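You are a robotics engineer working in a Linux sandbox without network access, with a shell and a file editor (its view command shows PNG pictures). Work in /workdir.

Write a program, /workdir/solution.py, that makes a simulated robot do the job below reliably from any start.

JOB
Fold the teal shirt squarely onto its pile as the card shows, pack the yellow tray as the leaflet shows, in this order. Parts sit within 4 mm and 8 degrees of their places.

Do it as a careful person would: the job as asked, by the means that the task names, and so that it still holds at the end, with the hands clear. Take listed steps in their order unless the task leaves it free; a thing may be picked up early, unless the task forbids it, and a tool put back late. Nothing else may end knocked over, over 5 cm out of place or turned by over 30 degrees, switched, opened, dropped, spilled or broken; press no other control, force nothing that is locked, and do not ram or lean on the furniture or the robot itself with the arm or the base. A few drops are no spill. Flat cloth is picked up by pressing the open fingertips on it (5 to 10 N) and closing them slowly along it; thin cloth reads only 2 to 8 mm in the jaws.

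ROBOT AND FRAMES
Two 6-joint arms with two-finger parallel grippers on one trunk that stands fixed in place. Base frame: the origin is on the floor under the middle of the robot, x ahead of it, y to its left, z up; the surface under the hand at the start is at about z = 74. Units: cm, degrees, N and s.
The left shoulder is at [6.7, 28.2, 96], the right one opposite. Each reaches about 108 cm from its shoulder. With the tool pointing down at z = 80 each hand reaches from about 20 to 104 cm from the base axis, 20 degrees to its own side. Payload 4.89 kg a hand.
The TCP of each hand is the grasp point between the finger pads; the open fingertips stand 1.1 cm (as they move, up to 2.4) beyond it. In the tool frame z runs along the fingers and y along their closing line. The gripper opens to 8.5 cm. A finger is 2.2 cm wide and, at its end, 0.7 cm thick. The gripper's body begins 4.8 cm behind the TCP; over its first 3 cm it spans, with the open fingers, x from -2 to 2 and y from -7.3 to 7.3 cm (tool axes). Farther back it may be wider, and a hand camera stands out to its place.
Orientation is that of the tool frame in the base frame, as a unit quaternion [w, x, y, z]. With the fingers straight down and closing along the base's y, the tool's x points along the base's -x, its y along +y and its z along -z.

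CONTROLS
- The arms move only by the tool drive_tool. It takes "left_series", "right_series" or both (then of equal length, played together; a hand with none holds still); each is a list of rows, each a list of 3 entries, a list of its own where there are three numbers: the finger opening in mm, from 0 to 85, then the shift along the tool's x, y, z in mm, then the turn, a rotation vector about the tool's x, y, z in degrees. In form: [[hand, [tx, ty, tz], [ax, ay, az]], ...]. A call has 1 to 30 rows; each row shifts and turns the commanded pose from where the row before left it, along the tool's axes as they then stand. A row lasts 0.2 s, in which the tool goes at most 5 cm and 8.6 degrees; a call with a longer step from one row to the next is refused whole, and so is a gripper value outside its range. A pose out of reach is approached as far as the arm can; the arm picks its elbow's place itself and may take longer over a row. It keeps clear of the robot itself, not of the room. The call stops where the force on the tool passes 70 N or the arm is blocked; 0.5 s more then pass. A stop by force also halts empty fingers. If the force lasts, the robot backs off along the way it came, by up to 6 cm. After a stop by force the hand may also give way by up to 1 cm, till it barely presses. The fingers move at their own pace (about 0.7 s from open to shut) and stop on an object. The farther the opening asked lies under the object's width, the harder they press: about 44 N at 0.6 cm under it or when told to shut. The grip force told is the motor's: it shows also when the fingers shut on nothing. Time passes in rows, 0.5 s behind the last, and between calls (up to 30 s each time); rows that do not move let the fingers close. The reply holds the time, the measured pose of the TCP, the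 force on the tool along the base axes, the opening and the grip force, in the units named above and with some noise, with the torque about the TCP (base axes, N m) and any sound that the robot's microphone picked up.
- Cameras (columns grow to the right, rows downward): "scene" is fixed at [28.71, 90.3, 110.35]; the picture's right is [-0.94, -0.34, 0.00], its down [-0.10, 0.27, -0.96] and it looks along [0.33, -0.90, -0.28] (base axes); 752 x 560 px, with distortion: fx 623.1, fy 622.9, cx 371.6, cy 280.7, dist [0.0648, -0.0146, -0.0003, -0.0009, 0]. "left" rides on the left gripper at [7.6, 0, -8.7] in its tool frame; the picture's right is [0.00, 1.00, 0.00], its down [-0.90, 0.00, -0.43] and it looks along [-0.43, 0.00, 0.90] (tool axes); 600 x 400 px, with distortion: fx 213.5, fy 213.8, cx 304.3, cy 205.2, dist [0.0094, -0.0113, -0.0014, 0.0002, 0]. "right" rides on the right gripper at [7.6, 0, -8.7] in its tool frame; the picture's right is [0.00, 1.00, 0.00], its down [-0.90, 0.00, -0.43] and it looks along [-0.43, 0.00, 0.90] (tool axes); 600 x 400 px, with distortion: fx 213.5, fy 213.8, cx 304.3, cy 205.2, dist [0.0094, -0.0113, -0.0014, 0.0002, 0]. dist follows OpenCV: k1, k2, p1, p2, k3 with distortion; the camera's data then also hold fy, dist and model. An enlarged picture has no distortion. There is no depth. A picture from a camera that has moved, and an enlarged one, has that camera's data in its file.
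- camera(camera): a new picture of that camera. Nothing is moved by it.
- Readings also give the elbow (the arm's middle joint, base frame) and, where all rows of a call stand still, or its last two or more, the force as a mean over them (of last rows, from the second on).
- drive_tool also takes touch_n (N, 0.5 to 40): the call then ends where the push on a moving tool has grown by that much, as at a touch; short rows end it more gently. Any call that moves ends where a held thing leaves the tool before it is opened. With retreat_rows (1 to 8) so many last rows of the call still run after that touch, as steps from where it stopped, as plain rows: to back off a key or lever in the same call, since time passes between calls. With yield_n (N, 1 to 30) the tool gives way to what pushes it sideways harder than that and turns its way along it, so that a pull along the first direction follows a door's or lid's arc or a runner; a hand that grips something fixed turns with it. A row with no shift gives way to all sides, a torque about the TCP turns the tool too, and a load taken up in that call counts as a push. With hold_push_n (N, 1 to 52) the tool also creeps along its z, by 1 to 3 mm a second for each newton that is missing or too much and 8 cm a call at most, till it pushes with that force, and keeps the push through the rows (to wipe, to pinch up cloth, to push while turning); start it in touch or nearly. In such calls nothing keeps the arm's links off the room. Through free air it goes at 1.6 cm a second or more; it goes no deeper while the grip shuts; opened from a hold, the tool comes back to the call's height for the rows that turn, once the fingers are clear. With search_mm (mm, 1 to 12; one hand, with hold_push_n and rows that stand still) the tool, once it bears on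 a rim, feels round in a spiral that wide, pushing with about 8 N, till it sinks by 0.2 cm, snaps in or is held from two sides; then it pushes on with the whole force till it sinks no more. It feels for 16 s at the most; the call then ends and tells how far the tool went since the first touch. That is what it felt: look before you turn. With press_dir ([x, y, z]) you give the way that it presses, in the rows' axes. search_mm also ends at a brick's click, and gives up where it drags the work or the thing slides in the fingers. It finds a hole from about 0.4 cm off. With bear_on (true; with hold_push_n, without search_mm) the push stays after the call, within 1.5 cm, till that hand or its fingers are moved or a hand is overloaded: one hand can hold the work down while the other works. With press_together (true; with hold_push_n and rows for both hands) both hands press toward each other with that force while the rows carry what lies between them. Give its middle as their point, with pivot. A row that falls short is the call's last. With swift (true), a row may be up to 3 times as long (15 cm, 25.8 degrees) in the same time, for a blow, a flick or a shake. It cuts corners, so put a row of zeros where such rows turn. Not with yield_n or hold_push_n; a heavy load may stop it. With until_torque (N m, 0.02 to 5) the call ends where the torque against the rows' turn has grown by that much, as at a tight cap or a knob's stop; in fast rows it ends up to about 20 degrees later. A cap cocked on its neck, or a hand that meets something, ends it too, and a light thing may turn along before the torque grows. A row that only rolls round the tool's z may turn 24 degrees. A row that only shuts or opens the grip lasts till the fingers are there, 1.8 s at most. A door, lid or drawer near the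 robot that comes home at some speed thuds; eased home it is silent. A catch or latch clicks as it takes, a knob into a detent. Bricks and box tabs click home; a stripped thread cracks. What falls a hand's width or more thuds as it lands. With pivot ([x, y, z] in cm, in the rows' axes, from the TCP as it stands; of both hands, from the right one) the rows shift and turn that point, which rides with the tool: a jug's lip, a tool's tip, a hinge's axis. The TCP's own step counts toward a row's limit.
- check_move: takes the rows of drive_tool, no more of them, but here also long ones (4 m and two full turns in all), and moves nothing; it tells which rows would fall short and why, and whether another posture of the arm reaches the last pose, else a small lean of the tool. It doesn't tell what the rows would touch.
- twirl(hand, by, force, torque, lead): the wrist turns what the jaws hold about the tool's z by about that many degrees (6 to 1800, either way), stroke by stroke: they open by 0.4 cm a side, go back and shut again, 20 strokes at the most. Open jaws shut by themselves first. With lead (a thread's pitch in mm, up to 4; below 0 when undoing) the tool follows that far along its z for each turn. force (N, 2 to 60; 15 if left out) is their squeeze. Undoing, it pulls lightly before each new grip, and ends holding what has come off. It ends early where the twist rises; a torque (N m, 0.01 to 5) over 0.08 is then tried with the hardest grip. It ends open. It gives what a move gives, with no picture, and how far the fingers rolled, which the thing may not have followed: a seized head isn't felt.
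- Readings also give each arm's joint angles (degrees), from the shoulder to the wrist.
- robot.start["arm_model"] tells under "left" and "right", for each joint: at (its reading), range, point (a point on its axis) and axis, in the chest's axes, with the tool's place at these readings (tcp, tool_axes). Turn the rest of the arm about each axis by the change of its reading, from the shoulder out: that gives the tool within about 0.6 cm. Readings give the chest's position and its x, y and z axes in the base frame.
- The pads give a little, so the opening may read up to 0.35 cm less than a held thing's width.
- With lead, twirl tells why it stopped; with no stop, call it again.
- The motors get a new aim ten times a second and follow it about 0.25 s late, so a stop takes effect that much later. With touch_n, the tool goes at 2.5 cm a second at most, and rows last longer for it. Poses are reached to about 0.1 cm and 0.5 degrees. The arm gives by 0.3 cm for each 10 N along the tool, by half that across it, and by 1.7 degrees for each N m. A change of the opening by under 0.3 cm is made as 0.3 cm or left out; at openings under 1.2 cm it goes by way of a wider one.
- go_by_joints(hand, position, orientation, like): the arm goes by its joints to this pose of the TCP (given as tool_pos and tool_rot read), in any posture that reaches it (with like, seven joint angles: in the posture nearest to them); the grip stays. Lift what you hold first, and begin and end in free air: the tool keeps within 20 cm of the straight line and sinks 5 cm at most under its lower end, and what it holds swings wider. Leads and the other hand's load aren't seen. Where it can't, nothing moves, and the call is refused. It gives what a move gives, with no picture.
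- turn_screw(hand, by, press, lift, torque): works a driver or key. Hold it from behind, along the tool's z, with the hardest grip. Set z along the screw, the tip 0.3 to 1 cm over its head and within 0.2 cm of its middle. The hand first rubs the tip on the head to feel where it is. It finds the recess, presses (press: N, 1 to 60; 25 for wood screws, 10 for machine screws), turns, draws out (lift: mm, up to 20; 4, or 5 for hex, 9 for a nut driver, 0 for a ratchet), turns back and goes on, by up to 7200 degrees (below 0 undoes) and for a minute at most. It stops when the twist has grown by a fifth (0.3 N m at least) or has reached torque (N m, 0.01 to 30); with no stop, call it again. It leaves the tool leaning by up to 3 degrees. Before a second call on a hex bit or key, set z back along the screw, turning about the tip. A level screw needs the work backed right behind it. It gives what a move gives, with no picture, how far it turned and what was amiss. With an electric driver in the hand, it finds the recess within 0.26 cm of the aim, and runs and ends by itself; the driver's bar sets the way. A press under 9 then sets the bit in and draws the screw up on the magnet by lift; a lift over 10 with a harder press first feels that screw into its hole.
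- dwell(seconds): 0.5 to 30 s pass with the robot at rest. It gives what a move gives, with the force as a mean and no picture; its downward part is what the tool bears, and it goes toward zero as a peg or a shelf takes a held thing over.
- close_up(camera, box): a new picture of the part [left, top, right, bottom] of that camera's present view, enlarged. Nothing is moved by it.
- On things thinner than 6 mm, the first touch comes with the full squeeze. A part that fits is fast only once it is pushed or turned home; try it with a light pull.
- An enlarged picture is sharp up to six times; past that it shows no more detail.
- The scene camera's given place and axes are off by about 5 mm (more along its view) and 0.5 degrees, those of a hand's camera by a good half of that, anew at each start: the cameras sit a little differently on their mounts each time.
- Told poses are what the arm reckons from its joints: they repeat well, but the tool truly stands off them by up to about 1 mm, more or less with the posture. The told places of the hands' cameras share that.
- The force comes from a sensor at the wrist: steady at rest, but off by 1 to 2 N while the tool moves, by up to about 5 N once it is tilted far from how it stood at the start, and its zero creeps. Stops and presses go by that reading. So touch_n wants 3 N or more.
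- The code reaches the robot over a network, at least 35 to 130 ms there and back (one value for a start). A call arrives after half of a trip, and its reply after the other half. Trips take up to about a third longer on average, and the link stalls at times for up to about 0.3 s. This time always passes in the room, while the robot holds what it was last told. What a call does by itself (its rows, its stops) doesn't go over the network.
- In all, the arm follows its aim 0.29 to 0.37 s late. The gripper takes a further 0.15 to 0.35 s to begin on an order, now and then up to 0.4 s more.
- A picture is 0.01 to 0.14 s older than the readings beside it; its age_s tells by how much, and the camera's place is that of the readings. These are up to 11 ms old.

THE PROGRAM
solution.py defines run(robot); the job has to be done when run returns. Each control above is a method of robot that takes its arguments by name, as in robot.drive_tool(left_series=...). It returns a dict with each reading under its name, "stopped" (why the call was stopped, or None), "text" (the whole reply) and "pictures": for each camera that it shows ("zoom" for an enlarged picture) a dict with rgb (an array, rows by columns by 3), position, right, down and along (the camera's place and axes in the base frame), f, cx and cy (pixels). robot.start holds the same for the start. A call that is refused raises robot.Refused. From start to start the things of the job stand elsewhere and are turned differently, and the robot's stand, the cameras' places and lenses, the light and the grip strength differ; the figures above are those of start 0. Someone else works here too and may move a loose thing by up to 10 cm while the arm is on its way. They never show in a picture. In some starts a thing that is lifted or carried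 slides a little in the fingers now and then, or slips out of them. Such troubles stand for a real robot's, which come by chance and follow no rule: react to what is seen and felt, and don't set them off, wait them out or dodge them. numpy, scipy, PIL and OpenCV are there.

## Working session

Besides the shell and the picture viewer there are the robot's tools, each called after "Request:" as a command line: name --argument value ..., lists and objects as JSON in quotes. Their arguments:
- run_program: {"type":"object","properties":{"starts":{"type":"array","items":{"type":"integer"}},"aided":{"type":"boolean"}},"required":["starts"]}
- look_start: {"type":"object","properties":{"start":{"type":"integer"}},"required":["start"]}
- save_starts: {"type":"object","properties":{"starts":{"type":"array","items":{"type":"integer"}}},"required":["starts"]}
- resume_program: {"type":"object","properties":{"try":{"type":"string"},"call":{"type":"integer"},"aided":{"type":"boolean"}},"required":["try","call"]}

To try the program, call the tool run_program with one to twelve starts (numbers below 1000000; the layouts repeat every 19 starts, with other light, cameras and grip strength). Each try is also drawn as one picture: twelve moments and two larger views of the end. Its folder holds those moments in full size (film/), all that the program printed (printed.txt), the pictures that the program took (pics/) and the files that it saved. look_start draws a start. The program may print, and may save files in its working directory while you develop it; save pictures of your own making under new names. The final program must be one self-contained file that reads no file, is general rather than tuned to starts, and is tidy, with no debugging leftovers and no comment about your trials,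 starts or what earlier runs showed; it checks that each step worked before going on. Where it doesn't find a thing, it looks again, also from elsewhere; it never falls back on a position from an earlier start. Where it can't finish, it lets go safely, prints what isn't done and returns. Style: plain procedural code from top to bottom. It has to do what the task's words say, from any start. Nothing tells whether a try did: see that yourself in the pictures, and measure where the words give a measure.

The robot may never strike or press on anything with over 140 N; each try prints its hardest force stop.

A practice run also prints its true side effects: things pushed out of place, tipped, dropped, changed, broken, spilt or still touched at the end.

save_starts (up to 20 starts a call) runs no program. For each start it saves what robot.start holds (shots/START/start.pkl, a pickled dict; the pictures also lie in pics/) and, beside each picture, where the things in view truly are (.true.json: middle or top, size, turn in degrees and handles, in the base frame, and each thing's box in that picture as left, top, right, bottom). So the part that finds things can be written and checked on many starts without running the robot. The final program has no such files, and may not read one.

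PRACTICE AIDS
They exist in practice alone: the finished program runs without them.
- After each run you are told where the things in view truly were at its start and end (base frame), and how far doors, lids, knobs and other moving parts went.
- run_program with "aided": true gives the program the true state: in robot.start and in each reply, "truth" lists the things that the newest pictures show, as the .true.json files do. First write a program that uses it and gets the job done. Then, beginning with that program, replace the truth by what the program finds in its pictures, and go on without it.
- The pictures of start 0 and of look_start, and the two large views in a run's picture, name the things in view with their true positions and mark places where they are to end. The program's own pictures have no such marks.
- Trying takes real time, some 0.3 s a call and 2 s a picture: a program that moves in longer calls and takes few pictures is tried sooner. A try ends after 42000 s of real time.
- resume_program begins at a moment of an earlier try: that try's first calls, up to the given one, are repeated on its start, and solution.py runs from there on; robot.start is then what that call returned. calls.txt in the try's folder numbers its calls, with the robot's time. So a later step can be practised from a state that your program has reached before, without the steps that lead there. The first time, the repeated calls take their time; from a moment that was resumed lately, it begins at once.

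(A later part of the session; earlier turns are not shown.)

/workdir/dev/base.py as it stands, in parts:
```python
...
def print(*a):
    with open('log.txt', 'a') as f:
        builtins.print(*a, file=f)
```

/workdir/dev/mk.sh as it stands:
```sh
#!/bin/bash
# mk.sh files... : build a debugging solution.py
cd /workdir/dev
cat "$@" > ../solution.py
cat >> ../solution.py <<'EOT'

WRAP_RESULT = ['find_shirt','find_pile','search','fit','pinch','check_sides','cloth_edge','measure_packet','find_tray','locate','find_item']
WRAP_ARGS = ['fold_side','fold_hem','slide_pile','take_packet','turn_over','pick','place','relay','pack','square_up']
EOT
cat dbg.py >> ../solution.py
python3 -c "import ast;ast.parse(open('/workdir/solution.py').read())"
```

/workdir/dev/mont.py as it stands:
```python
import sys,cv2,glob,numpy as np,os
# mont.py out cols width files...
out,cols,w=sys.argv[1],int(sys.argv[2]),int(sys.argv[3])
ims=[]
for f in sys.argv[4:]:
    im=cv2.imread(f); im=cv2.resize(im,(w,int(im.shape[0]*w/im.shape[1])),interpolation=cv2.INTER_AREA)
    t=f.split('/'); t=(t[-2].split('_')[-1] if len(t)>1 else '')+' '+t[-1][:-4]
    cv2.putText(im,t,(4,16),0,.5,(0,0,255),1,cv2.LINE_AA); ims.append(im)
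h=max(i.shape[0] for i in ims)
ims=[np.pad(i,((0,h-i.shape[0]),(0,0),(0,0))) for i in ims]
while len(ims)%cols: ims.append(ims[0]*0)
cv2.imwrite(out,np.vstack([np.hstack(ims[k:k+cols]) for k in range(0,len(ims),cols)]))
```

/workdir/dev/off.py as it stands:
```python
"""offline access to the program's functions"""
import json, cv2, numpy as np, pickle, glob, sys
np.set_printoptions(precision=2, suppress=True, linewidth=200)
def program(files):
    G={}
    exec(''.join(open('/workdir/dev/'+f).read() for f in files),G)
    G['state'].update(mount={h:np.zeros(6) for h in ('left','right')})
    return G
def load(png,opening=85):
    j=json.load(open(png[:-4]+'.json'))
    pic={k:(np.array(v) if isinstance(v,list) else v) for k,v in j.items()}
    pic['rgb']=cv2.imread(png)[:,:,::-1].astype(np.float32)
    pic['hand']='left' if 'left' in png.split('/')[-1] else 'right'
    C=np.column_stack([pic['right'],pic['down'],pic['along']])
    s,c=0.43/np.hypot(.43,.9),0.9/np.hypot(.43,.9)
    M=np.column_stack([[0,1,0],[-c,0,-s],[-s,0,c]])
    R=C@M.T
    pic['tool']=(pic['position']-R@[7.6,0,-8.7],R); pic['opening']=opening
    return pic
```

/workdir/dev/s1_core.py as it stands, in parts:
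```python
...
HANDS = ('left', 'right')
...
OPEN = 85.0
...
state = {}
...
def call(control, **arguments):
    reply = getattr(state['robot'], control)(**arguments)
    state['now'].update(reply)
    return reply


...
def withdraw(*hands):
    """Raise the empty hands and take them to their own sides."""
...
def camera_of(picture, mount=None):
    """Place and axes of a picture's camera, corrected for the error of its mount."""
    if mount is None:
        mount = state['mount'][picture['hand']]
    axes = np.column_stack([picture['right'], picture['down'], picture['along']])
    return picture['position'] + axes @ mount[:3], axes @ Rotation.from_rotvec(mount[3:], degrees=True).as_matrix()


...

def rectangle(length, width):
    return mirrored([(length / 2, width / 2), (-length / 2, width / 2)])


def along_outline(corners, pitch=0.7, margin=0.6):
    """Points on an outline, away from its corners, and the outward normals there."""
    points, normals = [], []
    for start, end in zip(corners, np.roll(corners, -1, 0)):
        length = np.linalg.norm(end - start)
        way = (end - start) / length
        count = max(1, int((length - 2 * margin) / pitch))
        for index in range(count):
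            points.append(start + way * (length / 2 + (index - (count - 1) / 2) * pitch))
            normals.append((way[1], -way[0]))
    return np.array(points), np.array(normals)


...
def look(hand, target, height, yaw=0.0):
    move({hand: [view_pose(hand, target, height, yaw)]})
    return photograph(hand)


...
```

View /workdir/tmp/m.png

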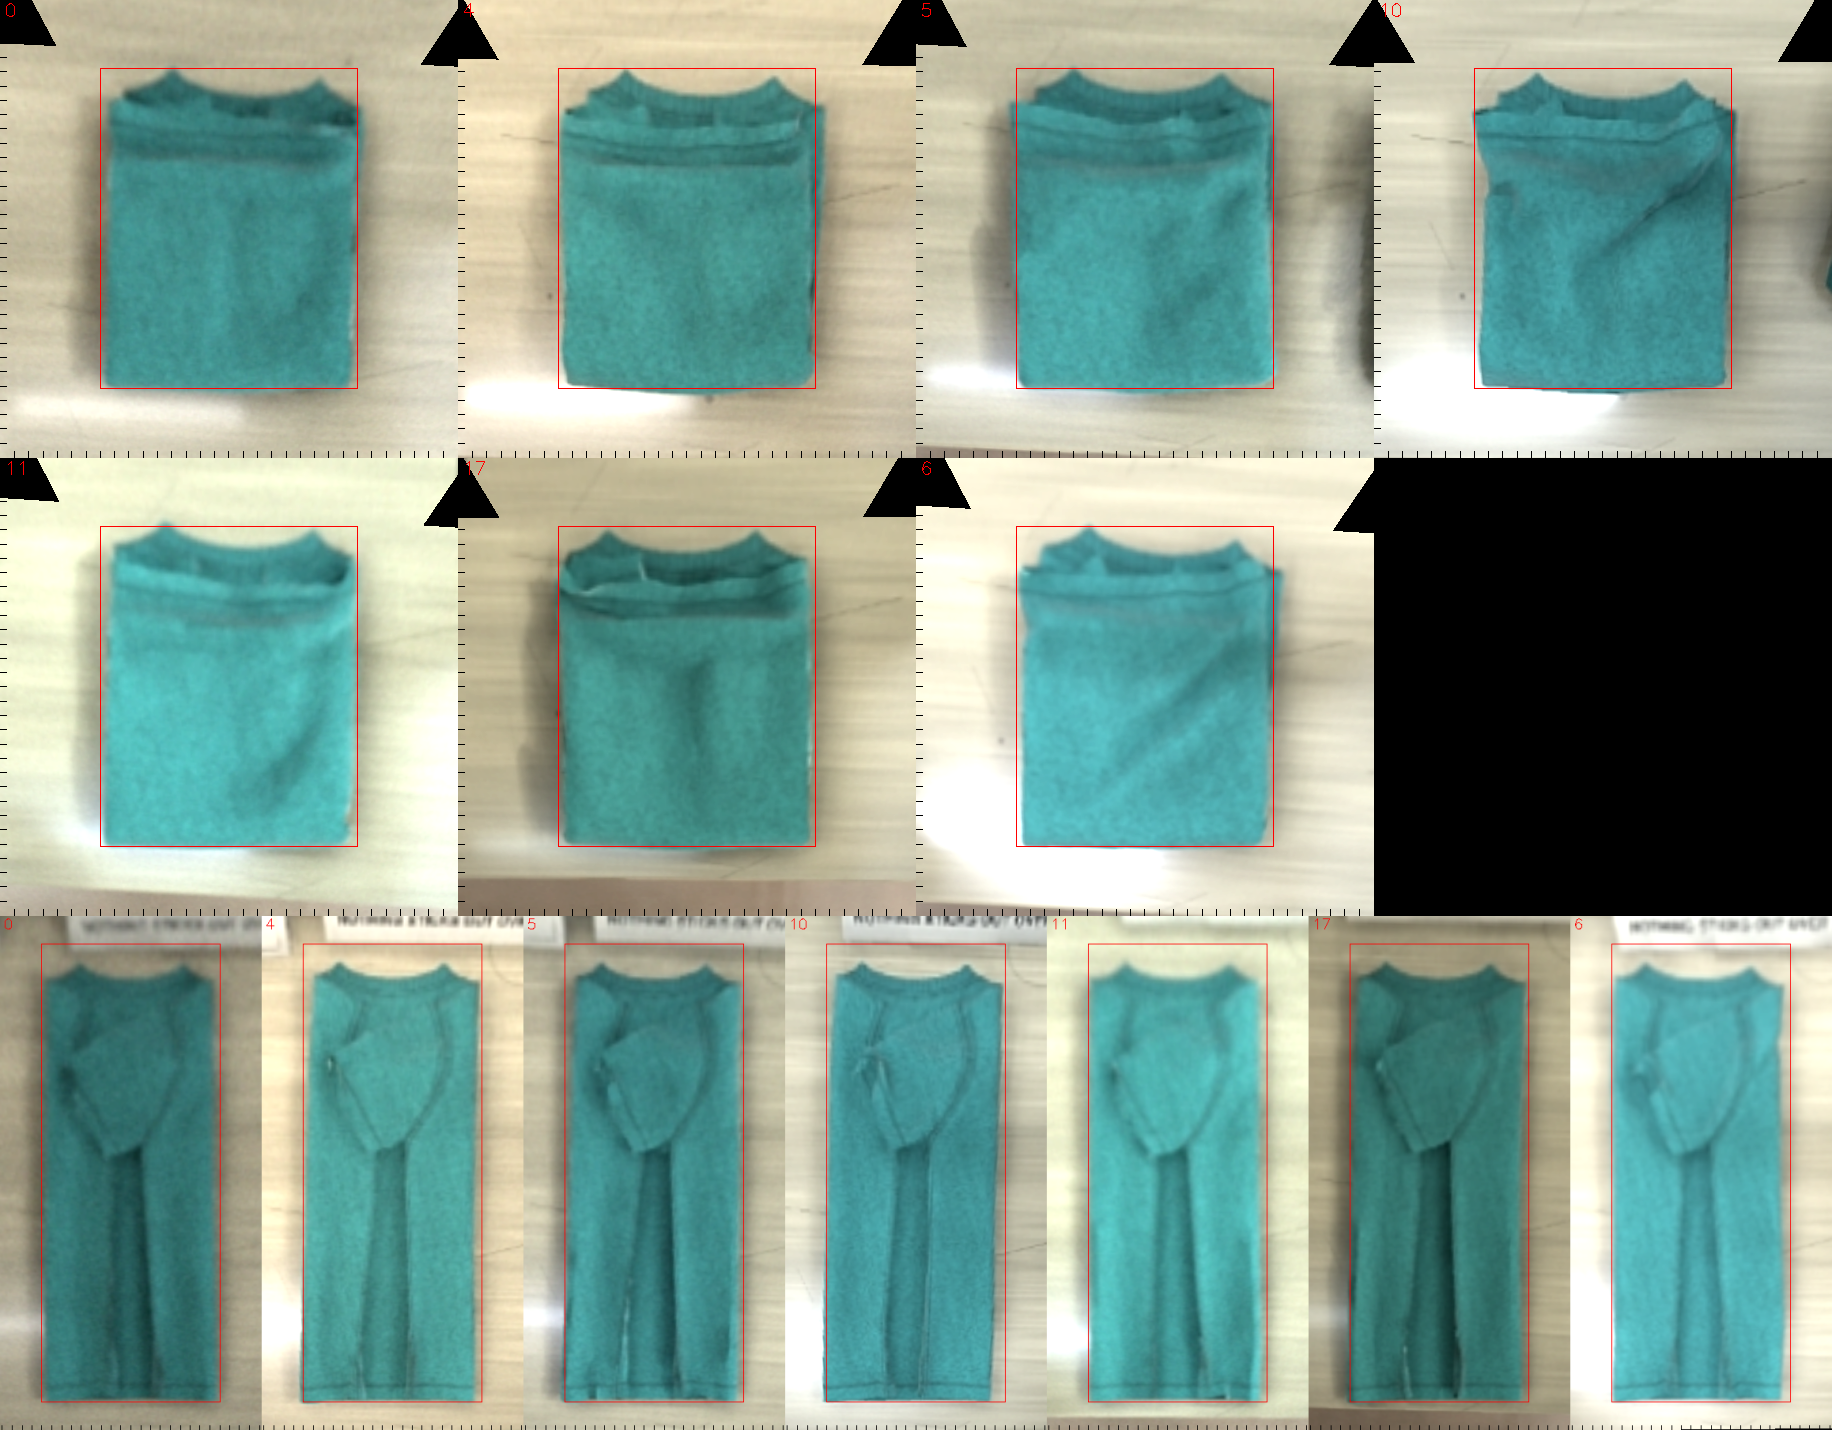

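```bash
cd /workdir; python3 - <<'EOF'
import json,glob,numpy as np
np.set_printoptions(precision=1,suppress=True,linewidth=200)
T=json.load(open('shots/0/pics/000_left.true.json'))
for t in (T if isinstance(T,list) else T.get('things',T)):
    if 'tray' in t['name'] or 'sock' in t['name'] or 'wrist' in t['name']: print(t)
allT={}
for n in range(19):
    d={}
    for f in glob.glob(f'shots/{n}/pics/*.true.json'):
        T=json.load(open(f))
        for t in (T if isinstance(T,list) else T['things']): d[t['name']]=t
    allT[n]=d
import pickle; pickle.dump(allT,open('tmp/allT.pkl','wb'))
for n,d in allT.items():
    print(n,' '.join(f"{k.split()[0] if 'tray' not in k else 'tray'}({d[k]['centre'][0]:.0f},{d[k]['centre'][1]:.0f},{d[k]['yaw']:.0f})" if k in d else k.split()[0]+'?' for k in ['sports tray','sock roll','wristband','pin tin','swim cap box','lace packet','whistle box']))
EOF
```

```text
{'name': 'sports tray', 'centre': [47.6, 21.1, 74.6], 'size': [17.0, 18.6, 1.3], 'yaw': -91.0, 'tilt': 0, 'foot_top_z': [74.0, 75.3], 'box': [157, -6, 292, 147]}
{'name': 'sock roll', 'centre': [68.7, 17.0, 75.7], 'size': [8.2, 4.6, 3.4], 'yaw': 85.0, 'tilt': 0, 'foot_top_z': [74.0, 77.4], 'box': [202, 197, 249, 225]}
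{'name': 'wristband', 'centre': [74.2, 30.7, 75.6], 'size': [4.4, 4.4, 3.2], 'yaw': 71.0, 'tilt': 0, 'foot_top_z': [74.0, 77.2], 'box': [289, 223, 311, 249]}
{'name': 'tray leaflet', 'centre': [95.1, 19.0, 87.3], 'size': [42.0, 19.3, 26.5], 'yaw': -91.0, 'tilt': 0, 'foot_top_z': [74.0, 100.5], 'box': [82, 272, 350, 458]}
0 tray(48,21,-91) sock(69,17,85) wristband(74,31,71) pin(63,26,-34) swim(64,42,37) lace(82,-57,41) whistle(74,-68,-21)
1 tray(61,18,177) sock(79,26,139) wristband(94,32,142) pin(93,18,49) swim(72,37,-55) lace(86,-56,-51) whistle(90,-40,68)
2 tray(62,48,-10) sock(78,50,24) wristband(91,47,16) pin(75,32,-3) swim(88,34,-14) lace(88,-32,57) whistle(84,-41,-115)
3 tray(56,39,25) sock(74,38,88) wristband(75,49,49) pin(73,61,-150) swim(83,36,150) lace(83,-42,26) whistle(83,-30,-91)
4 tray(67,33,151) sock(78,14,-150) wristband(85,36,157) pin(62,12,-104) swim(88,23,15) lace(92,-68,42) whistle(88,-46,-138)
5 tray(67,21,-98) sock(84,41,-29) wristband(95,29,-161) pin(89,14,31) swim(86,25,-16) lace(94,-49,137) whistle(100,-41,-150)
6 tray(65,52,103) sock(88,38,-2) wristband(82,54,107) pin(58,25,-48) swim(92,52,-91) lace(93,-24,-160) whistle(87,-36,149)
7 tray(52,29,-99) sock(71,18,0) wristband(60,44,51) pin(82,24,-10) swim(77,36,3) lace(78,-40,148) whistle(78,-60,43)
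8 tray(65,42,-148) sock(94,43,3) wristband(94,33,-157) pin(83,49,-133) swim(86,33,-102) lace(91,-42,-115) whistle(92,-30,-153)
9 tray(67,23,-84) sock(94,26,-49) wristband(70,50,-157) pin(79,39,170) swim(83,49,52) lace(86,-49,-80) whistle(99,-45,170)
10 tray(69,31,-100) sock(84,22,-83) wristband(96,41,-166) pin(86,45,-91) swim(96,31,-67) lace(98,-41,120) whistle(100,-56,-79)
11 tray(69,38,-99) sock(82,61,-179) wristband(92,48,-102) pin(71,60,84) swim(88,37,81) lace(83,-32,-110) whistle(86,-44,72)
12 tray(54,36,-104) sock(70,33,-87) wristband(76,47,-166) pin(77,39,173) swim(57,56,8) lace(84,-42,-150) whistle(76,-54,-66)
13 tray(48,48,58) sock(62,29,-65) wristband(73,56,-174) pin(67,42,131) swim(77,36,7) lace(73,-31,68) whistle(83,-42,21)
14 tray(64,36,-171) sock(84,30,-63) wristband(93,23,-56) pin(82,41,-148) swim(95,37,67) lace(85,-41,115) whistle(96,-47,49)
15 tray(58,32,-100) sock(66,15,90) wristband(73,31,-180) pin(76,44,89) swim(83,32,-63) lace(85,-45,147) whistle(84,-57,22)
16 tray(67,33,-90) sock(96,34,55) wristband(95,49,178) pin(84,40,-14) swim(83,30,-101) lace(86,-61,-60) whistle(96,-46,-107)
17 tray(68,40,147) sock(78,14,-70) wristband(88,47,-159) pin(87,37,-91) swim(93,24,-61) lace(104,-57,37) whistle(98,-43,-121)
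18 tray(62,37,9) sock(76,16,-57) wristband(85,26,-92) pin(84,17,148) swim(87,36,57) lace(86,-51,-74) whistle(94,-60,-149)
```

```bash
cd /workdir; fs=""; for n in 0 4 5 10 11 13 17 6; do fs="$fs $(ls runs/011_start$n/pics/*left.png | sed -n 2p)"; done; python3 dev/mont.py tmp/m.png 3 600 $fs runs/011_start5/pics/010_right.png
```

```text
(no output)
```

View /workdir/tmp/m.png

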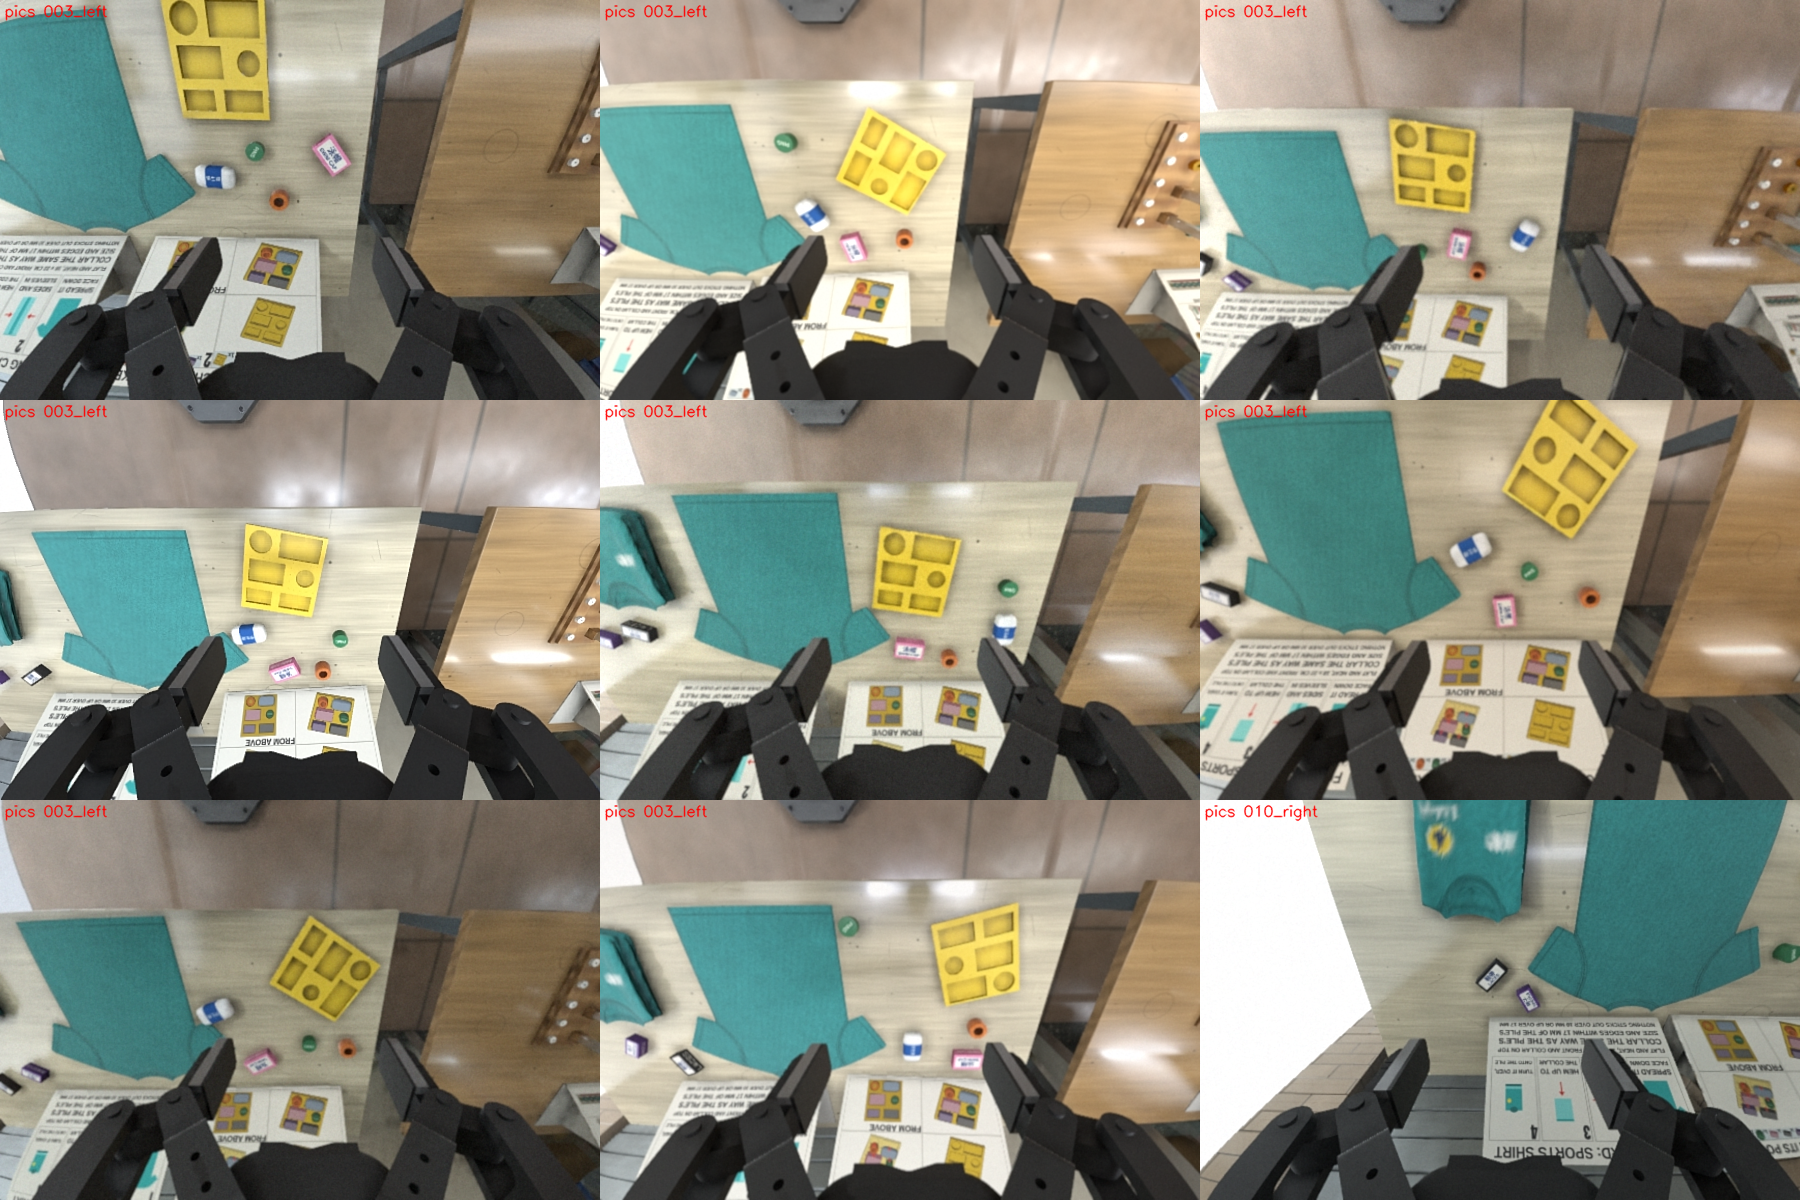

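```bash
cd /workdir/dev; cat > t_run2.py <<'EOF'


def run(robot):
    import pickle
    state.update(robot=robot, now=dict(robot.start), grip={hand: OPEN for hand in HANDS},
                 mount={hand: np.zeros(6) for hand in HANDS})
    T = {t['name']: t for t in robot.start['truth']}
    withdraw(*HANDS)
    def zoom(hand, target, half):
        p = state['last']
        pos, axes = camera_of(p)
        l = (np.array(target) - pos) @ axes
        c, r = p['f'] * l[0] / l[2] + p['cx'], p['fy'] * l[1] / l[2] + p['cy']
        h = half * p['f'] / l[2]
        call('close_up', camera=hand, box=[max(0, c - h), max(0, r - h), min(599, c + h), min(399, r + h)])
    tray = T['sports tray']['centre']
    for yaw, h in ((80, 28), (0, 24), (-80, 28)):
        state['last'] = look('left', tray, h, yaw)
        if yaw == 0: zoom('left', tray, 13)
    for name in ('sock roll', 'wristband', 'pin tin', 'swim cap box', 'lace packet', 'whistle box'):
        c = T[name]['centre']; hand = 'left' if c[1] > 0 else 'right'
        state['last'] = look(hand, c, 22)
        zoom(hand, c, 7)
    pickle.dump(T, open('T.pkl', 'wb'))
EOF
./mk.sh s1_core.py t_run2.py
```

```text
(no output)
```

Request:
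run_program --starts '[3,8]' --aided true

```text
start 3: the program ran to its end; ended at 24 s after 26 calls; force stops 0; side effects: none; picture: runs/012_start3/film.png
truly, at the start (base frame, cm): teal sports shirt middle [67.4, 5.0, 74.2], its own corners (two of the hem, then the upper outer ends) [[44.3, -11.7, 74.2], [44.3, 21.6, 74.2], [78.9, 30.2, 74.3], [78.9, -20.2, 74.3]], the middle of its top edge [87.7, 5.0, 74.2], 100% lying open; sports tray middle [56.1, 39.2, 74.6], turned 25.0 degrees; sock roll middle [73.9, 37.7, 75.7], turned 88.0 degrees; wristband middle [75.2, 49.0, 75.6], turned 49.0 degrees; pin tin middle [73.2, 60.9, 75.3], turned -150.0 degrees; swim cap box middle [82.6, 36.4, 75.3], turned 150.0 degrees; lace packet middle [82.6, -42.4, 75.2], turned 26.0 degrees; whistle box middle [83.1, -29.8, 75.3], turned -91.0 degrees; folded sports shirt middle [60.9, -32.5, 77.1], turned -84.0 degrees; folded sports shirt middle [60.9, -31.8, 75.0], turned -87.0 degrees; tray leaflet middle [98.9, 44.3, 87.3], turned -89.0 degrees
truly, at the end (base frame, cm): teal sports shirt middle [67.4, 5.0, 74.2], its own corners (two of the hem, then the upper outer ends) [[44.3, -11.7, 74.2], [44.3, 21.6, 74.2], [78.9, 30.2, 74.3], [78.9, -20.2, 74.3]], the middle of its top edge [87.7, 5.0, 74.2], 100% lying open; sports tray middle [56.1, 39.2, 74.6], turned 25.0 degrees; sock roll middle [73.9, 37.7, 75.7], turned 88.0 degrees; wristband middle [75.2, 49.0, 75.6], turned 49.0 degrees; pin tin middle [73.2, 60.9, 75.3], turned -150.0 degrees; swim cap box middle [82.6, 36.4, 75.3], turned 150.0 degrees; lace packet middle [82.6, -42.4, 75.2], turned 26.0 degrees; whistle box middle [83.1, -29.8, 75.3], turned -91.0 degrees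; tray leaflet middle [98.9, 44.3, 87.3], turned -89.0 degrees; folding card middle [100.2, -15.5, 87.3], turned -89.0 degrees; folded sports shirt middle [60.9, -32.5, 77.1], turned -84.0 degrees; folded sports shirt middle [60.9, -31.8, 75.0], turned -87.0 degrees

start 8: the program ran to its end; ended at 23 s after 26 calls; force stops 0; side effects: none; picture: runs/012_start8/film.png
truly, at the start (base frame, cm): teal sports shirt middle [77.4, 0.0, 74.2], its own corners (two of the hem, then the upper outer ends) [[54.2, -16.7, 74.2], [54.3, 16.6, 74.2], [88.9, 25.2, 74.3], [88.9, -25.3, 74.3]], the middle of its top edge [97.7, 0.0, 74.2], 100% lying open; sports tray middle [65.2, 41.7, 74.6], turned -148.0 degrees; sock roll middle [93.6, 42.9, 75.7], turned 3.0 degrees; wristband middle [93.9, 33.1, 75.6], turned -157.0 degrees; pin tin middle [83.1, 49.4, 75.3], turned -133.0 degrees; swim cap box middle [86.1, 33.0, 75.3], turned -102.0 degrees; lace packet middle [90.6, -42.0, 75.2], turned -115.0 degrees; whistle box middle [92.4, -30.1, 75.3], turned -153.0 degrees; folded sports shirt middle [67.7, -39.6, 77.1], turned -87.0 degrees; folded sports shirt middle [67.7, -39.1, 75.0], turned -90.0 degrees
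truly, at the end (base frame, cm): teal sports shirt middle [77.4, 0.0, 74.2], its own corners (two of the hem, then the upper outer ends) [[54.2, -16.7, 74.2], [54.3, 16.6, 74.2], [88.9, 25.2, 74.3], [88.9, -25.3, 74.3]], the middle of its top edge [97.7, 0.0, 74.2], 100% lying open; sports tray middle [65.2, 41.7, 74.6], turned -148.0 degrees; sock roll middle [93.6, 42.9, 75.7], turned 3.0 degrees; wristband middle [93.9, 33.1, 75.6], turned -157.0 degrees; pin tin middle [83.1, 49.4, 75.3], turned -133.0 degrees; swim cap box middle [86.1, 33.0, 75.3], turned -102.0 degrees; lace packet middle [90.6, -42.0, 75.2], turned -115.0 degrees; whistle box middle [92.4, -30.1, 75.3], turned -153.0 degrees; tray leaflet middle [110.4, 36.0, 87.3], turned -90.0 degrees; folding card middle [110.4, -14.0, 87.3], turned -90.0 degrees; folded sports shirt middle [67.7, -39.6, 77.1], turned -87.0 degrees; folded sports shirt middle [67.7, -39.1, 75.0], turned -90.0 degrees
```

```bash
cd /workdir; ls runs/012_start3/pics | grep png | tr '\n' ' '; cat runs/012_start3/pics/*zoom.json | head -c 500; python3 dev/mont.py tmp/m.png 5 380 $(ls runs/012_start3/pics/*zoom.png) $(ls runs/012_start8/pics/*zoom.png) $(ls runs/012_start3/pics/*left.png | sed -n 3p)
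```

```text
000_left.png 000_right.png 000_scene.png 004_left.png 006_left.png 007_zoom.png 010_left.png 012_left.png 013_zoom.png 015_left.png 016_zoom.png 019_left.png 020_zoom.png 022_left.png 023_zoom.png 026_right.png 027_zoom.png 029_right.png 030_zoom.png {"position": [52.03, 39.15, 97.6], "right": [-0.0006, 1.0, 0.0016], "down": [0.9003, -0.0002, 0.4352], "along": [0.4353, 0.0017, -0.9003], "f": 342.8, "cx": 299.8, "cy": 294.2, "age_s": 0.037}{"position": [70.19, 37.57, 95.51], "right": [0.0018, 1.0, 0.0043], "down": [0.9038, -0.0035, 0.4281], "along": [0.4281, 0.0031, -0.9038], "f": 553.9, "cx": 298.5, "cy": 342.7, "age_s": 0.05}{"position": [71.41, 49.0, 95.56], "right": [0.0029, 1.0, -0.0037], "down": [0.9008, -0.001, 0.4342], "along": [0.434
```

View /workdir/tmp/m.png

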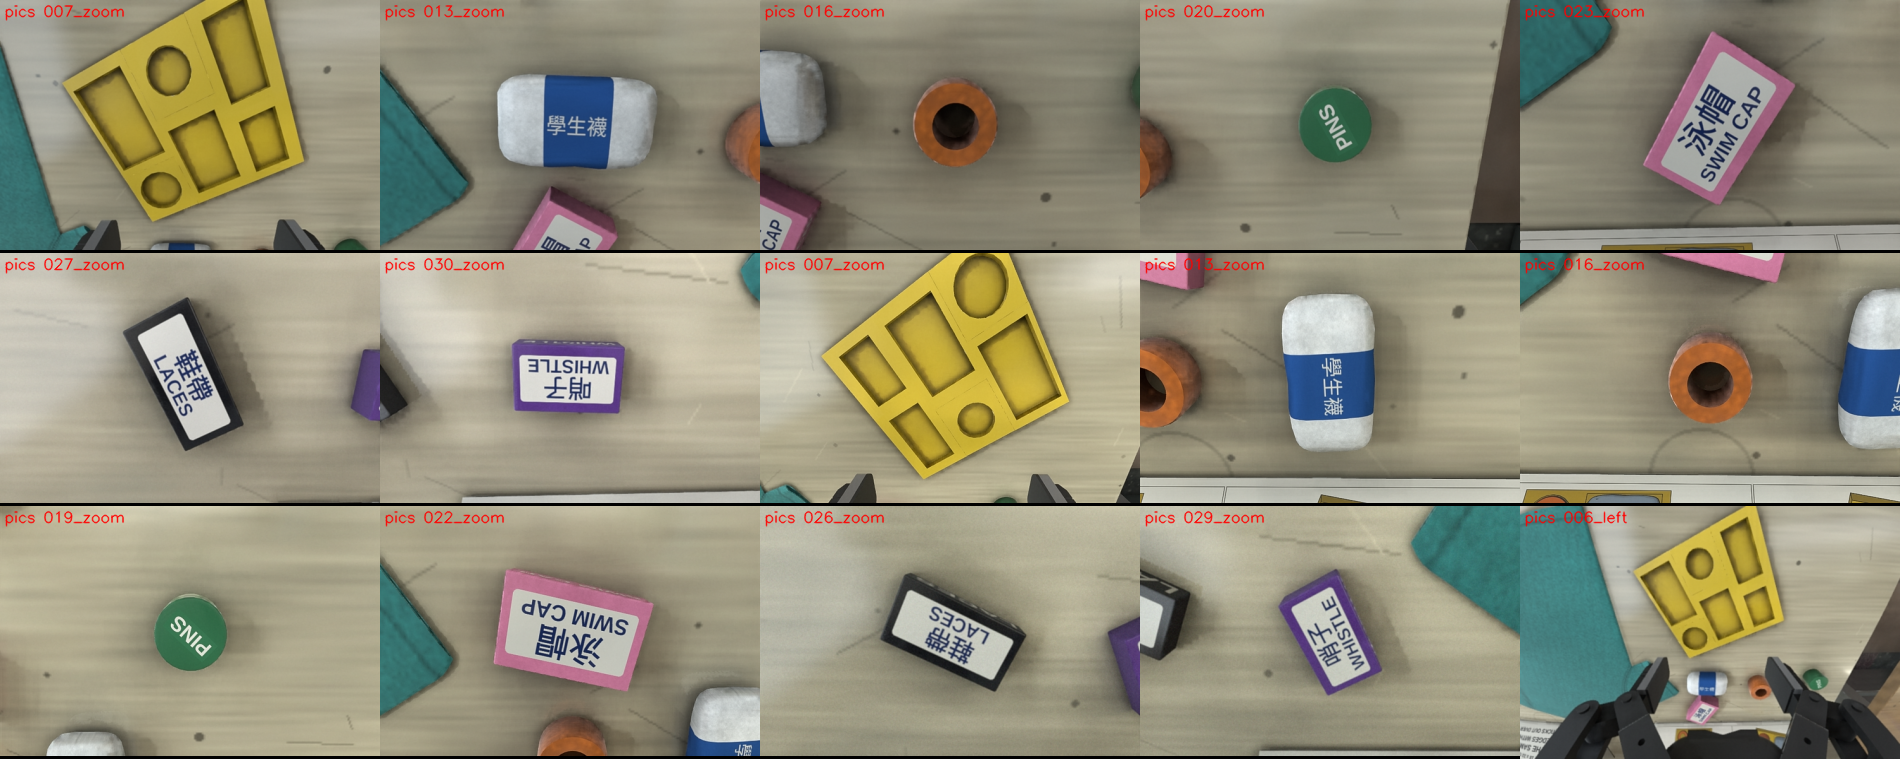

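```bash
cd /workdir; ls runs/001*/pics runs/002*/pics 2>/dev/null | grep -v json | tr '\n' ' '; python3 - <<'EOF'
import sys; sys.path.insert(0,'/workdir/dev')
from off import *
G=program(['s1_core.py'])
ims=[]
for st in (3,8):
    T=pickle.load(open(f'/workdir/runs/012_start{st}/T.pkl','rb'))['sports tray']
    place=np.r_[T['centre'][:2],T['yaw']]
    pics=[load(f) for f in sorted(glob.glob(f'/workdir/runs/012_start{st}/pics/*left.png'))[1:4]]
    G['state']['mount']['left']=np.zeros(6)
    yel=[np.minimum(p['rgb'][...,0],p['rgb'][...,1])-p['rgb'][...,2] for p in pics]
    pl,sh=G['fit'](pics,yel,G['along_outline'](G['rectangle'](17,18.6)),(74.0,75.3),place,(1.2,0.7,0.5),25,True)
    print(place,pl,sh,G['state']['mount']['left'])
    pts=G['grid'](pl,10,10,75.3,0.025)
    z=load(f'/workdir/runs/012_start{st}/pics/007_zoom.png'); z.update(fy=z['f'],dist=[0]*5,hand='left')
    im=np.nan_to_num(G['sample'](z,z['rgb'],pts))
    im2=np.nan_to_num(G['sample'](pics[0],pics[0]['rgb'],pts))
    im=np.where(im.sum(2,keepdims=True)>0,im,im2)
    im=im.transpose(1,0,2)[::-1,:,::-1].astype(np.uint8).copy()   # u to the right, v up
    for k in range(-10,11):
        c=int((k+10)*40)
        cv2.line(im,(c,0),(c,8),(0,0,0)); cv2.line(im,(0,c),(8,c),(0,0,0)); cv2.putText(im,str(k),(c-6,20),0,.35,(0,0,0)); cv2.putText(im,str(-k),(10,c+4),0,.35,(0,0,0))
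    ims.append(im)
cv2.imwrite('/workdir/tmp/m.png',np.hstack(ims))
EOF
```

```text
runs/002_start0/pics: 000_left.png 000_right.png 000_scene.png 001_zoom.png 002_zoom.png [56.1 39.2 25. ] [56.1  39.15 25.09] 1.0 [-0.5   0.04  0.25 -0.03  0.6  -0.03]
[  65.2   41.7 -148. ] [  65.24   41.64 -148.02] 1.0 [-0.08  0.01  0.09  0.02  0.05  0.02]
```

View /workdir/tmp/m.png

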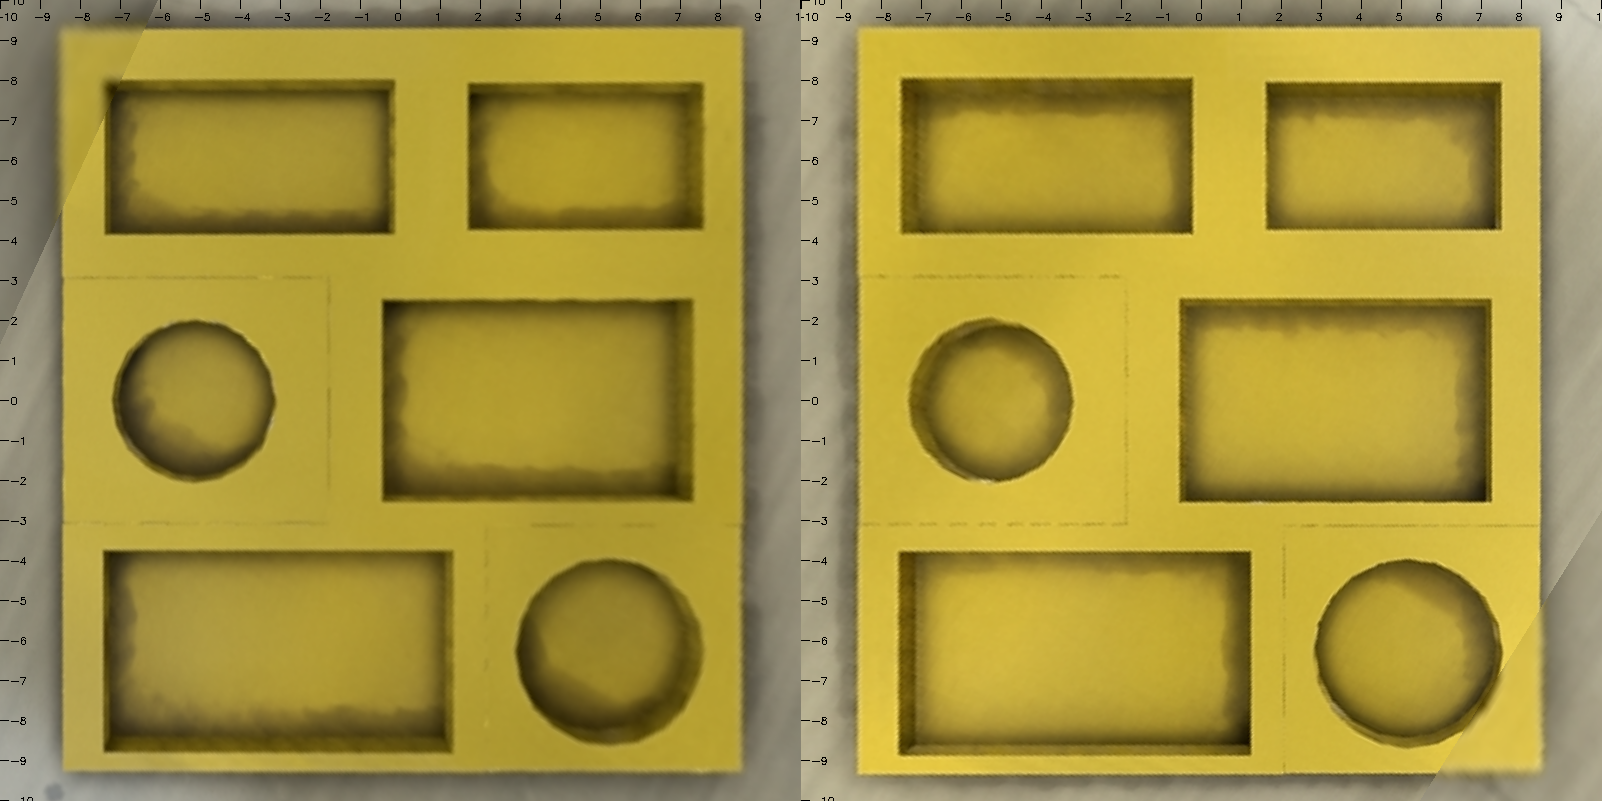

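```bash
cd /workdir; python3 dev/mont.py tmp/m.png 2 800 runs/002_start0/pics/001_zoom.png runs/002_start0/pics/002_zoom.png; cat runs/002_start0/solution.py | tail -12
```

```text
def run(robot):
    r = robot.close_up(camera="scene", box=[0,140,260,430])
    r = robot.close_up(camera="scene", box=[180,130,370,310])
    print(r['text'])
```

View /workdir/tmp/m.png

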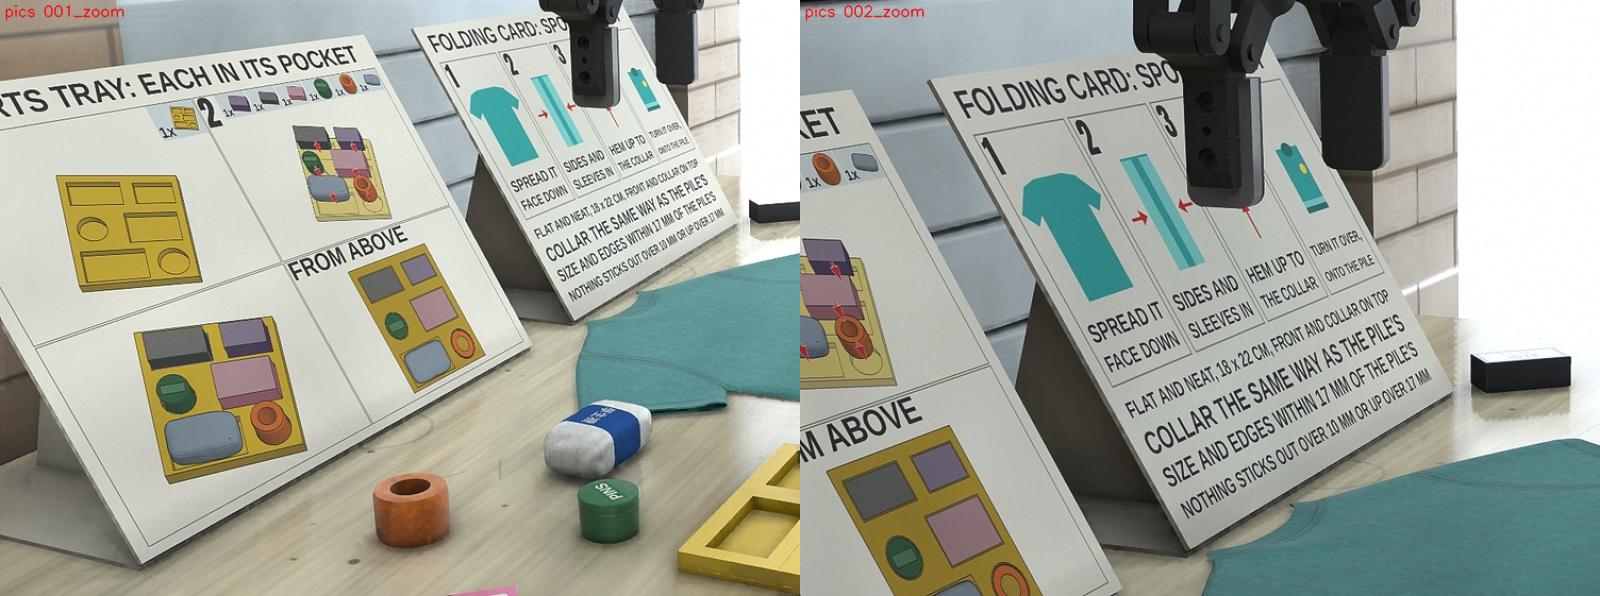

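```bash
cd /workdir; python3 - <<'EOF'
import sys; sys.path.insert(0,'/workdir/dev')
from off import *
G=program(['s1_core.py','s2_shirt.py'])
A=pickle.load(open('tmp/allT.pkl','rb'))
def dist(t,p):
    c=np.array(t['centre'][:2]); l=G['turn']([0,0,1],-t['yaw'])[:2,:2]@(np.atleast_2d(p)[:,:2]-c).T
    if t['name'] in('wristband','pin tin'): return np.hypot(*l)-t['size'][0]/2
    return np.hypot(*np.maximum(np.abs(l)-np.array(t['size'][:2])[:,None]/2,0))
names=['sports tray','sock roll','wristband','pin tin','swim cap box','lace packet','whistle box']
for n,d in A.items():
    s=d['teal sports shirt']; H=np.array(s['corners'])[:,:2] if 'corners' in s else None
    hd=0 if H is None else np.degrees(np.arctan2(*(H[1]-H[0])[::-1]))-90
    pl=np.r_[s['centre'][:2],hd]; out=[]
    for side in (1,-1):
        for nm,u,e in (('sleeve',10.2,25.6),('hem',-20.8,16.6)):
            P=np.array([G['point'](pl,u+du,side*e) for du in (-1.1,0,1.1)])
            for k in names:
                g=dist(d[k],P).min()
                if g<4: out.append(f"{nm}{side}:{k.split()[-1] if 'tray' in k else k.split()[0]} {g:.1f}")
    gaps=[]
    for k in names[1:]:
        t=d[k]
        if k in('wristband','pin tin'): continue
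        p=np.r_[t['centre'][:2],t['yaw']]
        P=np.array([G['point'](p,du,sv*t['size'][1]/2) for du in (-1.1,0,1.1) for sv in (1,-1)])
        g=min((dist(d[o],P).min(),o) for o in names if o!=k)
        if g[0]<3.5: gaps.append(f"{k.split()[0]}|{g[1].split()[0]} {g[0]:.1f}")
    print(n,round(hd,1),out,gaps)
print(A[0]['teal sports shirt'])
EOF
```

```text
0 -103.9 ['hem-1:tray 2.3'] []
1 -103.9 ['hem-1:tray 0.0'] []
2 -103.9 [] []
3 -103.8 ['hem-1:tray 0.0'] ['sock|swim 2.0']
4 -103.9 ['hem-1:pin 3.4'] []
5 -103.9 ['hem-1:tray 1.1'] []
6 -103.9 [] []
7 -103.9 [] []
8 -103.9 [] ['swim|wristband 3.0']
9 -102.0 ['hem-1:tray 0.0'] []
10 -103.9 ['hem-1:tray 1.8'] []
11 -103.6 ['hem-1:tray 0.0'] []
12 -103.9 ['hem-1:tray 0.9'] []
13 -103.8 [] []
14 -103.9 [] []
15 -103.9 [] []
16 -103.9 [] []
17 -102.6 [] []
18 -103.9 [] []
{'name': 'teal sports shirt', 'centre': [62.4, -15.0, 74.2], 'corners': [[39.2, -31.7, 74.2], [73.9, -40.3, 74.3], [73.9, 10.2, 74.3], [39.3, 1.6, 74.2]], 'top_z': 74.8, 'own_corners': [[39.2, -31.7, 74.2], [39.3, 1.6, 74.2], [73.9, 10.2, 74.3], [73.9, -40.3, 74.3]], 'lies_open': 1.0, 'neck': [82.7, -15.0, 74.2], 'box': [-45, 8, 202, 269]}
```

```bash
cd /workdir; python3 - <<'EOF'
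import sys; sys.path.insert(0,'/workdir/dev')
from off import *
G=program(['s1_core.py','s2_shirt.py'])
A=pickle.load(open('tmp/allT.pkl','rb'))
def dist(t,p):
    c=np.array(t['centre'][:2]); l=G['turn']([0,0,1],-t['yaw'])[:2,:2]@(np.atleast_2d(p)[:,:2]-c).T
    if t['name'] in('wristband','pin tin'): return np.hypot(*l)-t['size'][0]/2
    return np.hypot(*np.maximum(np.abs(l)-np.array(t['size'][:2])[:,None]/2,0))
names=['sports tray','sock roll','wristband','pin tin','swim cap box','lace packet','whistle box']
for n,d in A.items():
    s=d['teal sports shirt']; H=np.array(s['own_corners'])[:,:2]
    hd=np.degrees(np.arctan2(*(H[1]-H[0])[::-1]))-90
    pl=np.r_[s['centre'][:2],hd]; out=[]
    for side in (1,-1):
        for nm,u,e in (('sleeve',10.2,25.6),('hem',-20.8,16.6)):
            P=np.array([G['point'](pl,u+du,side*e) for du in (-1.1,0,1.1)])
            for k in names+[k for k in d if k.startswith('folded')]:
                g=dist(d[k],P).min()
                if g<5: out.append(f"{nm}{side}:{k.split()[-1] if 'tray' in k else k.split()[0]} {g:.1f}")
    print(n,round(hd,1),out)
EOF
```

```text
0 -0.2 ['sleeve1:sock 2.3']
1 -0.2 ['sleeve1:pin 3.2', 'hem1:tray 2.7', 'sleeve-1:whistle 1.0']
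2 -0.2 ['sleeve-1:lace 2.5']
3 0.0 ['sleeve1:sock 3.0', 'sleeve1:swim 4.6', 'sleeve-1:folded 4.8']
4 -0.2 ['sleeve-1:whistle 2.3']
5 -0.2 ['sleeve1:pin 2.5', 'sleeve-1:lace 4.8', 'sleeve-1:whistle 3.1']
6 -0.2 ['sleeve1:sock 4.9', 'hem1:pin 1.3', 'sleeve-1:lace 2.6']
7 -0.2 ['sleeve1:sock 1.2', 'sleeve-1:lace 1.7']
8 -0.2 ['sleeve1:swim 3.3', 'sleeve-1:whistle 4.0']
9 2.1 ['hem1:tray 4.2']
10 -0.2 []
11 0.3 ['sleeve1:swim 1.7']
12 -0.2 []
13 0.0 ['sleeve-1:lace 1.8']
14 -0.2 ['sleeve1:wristband 2.9']
15 -0.2 []
16 -0.2 []
17 1.4 ['sleeve1:swim 3.6']
18 -0.2 ['sleeve1:sock 3.1', 'sleeve1:pin 4.4']
```

```bash
cd /workdir; cat > tmp/col.py <<'EOF'
import sys; sys.path.insert(0,'/workdir/dev')
from off import *
G=program(['s1_core.py','s2_shirt.py'])
A=pickle.load(open('tmp/allT.pkl','rb'))
names=['sock roll','wristband','pin tin','swim cap box','lace packet','whistle box']
files=[(n,f) for n in range(19) for f in (f'shots/{n}/pics/000_left.png',f'shots/{n}/pics/000_right.png')]
files+=[(n,f) for n in (0,4,5,10,11,13,17,6) for f in sorted(glob.glob(f'runs/011_start{n}/pics/0[01]*[ft]t.png'))[2:5]]
rows={k:[] for k in names}
for n,f in files:
    p=load(f)
    for k in names:
        t=A[n][k]; pl=np.r_[t['centre'][:2],t['yaw']]
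        pts=G['grid'](pl,6,6,74+t['size'][2],0.15)
        im=G['sample'](p,p['rgb'],pts)
        if np.isfinite(im).mean()>.9: rows[k].append(np.nan_to_num(im)[...,::-1].astype(np.uint8))
out=[]
for k in names:
    r=rows[k][:22]; print(k,len(rows[k]))
    r+= [r[0]*0]*(22-len(r)); out.append(np.hstack(r))
cv2.imwrite('tmp/m.png',np.vstack(out))
EOF
python3 tmp/col.py
```

```text
sock roll 14
wristband 15
pin tin 15
swim cap box 13
lace packet 2
whistle box 0Traceback (most recent call last):
  File "/workdir/tmp/col.py", line 19, in <module>
    r+= [r[0]*0]*(22-len(r)); out.append(np.hstack(r))
         ~^^^
IndexError: list index out of range
```

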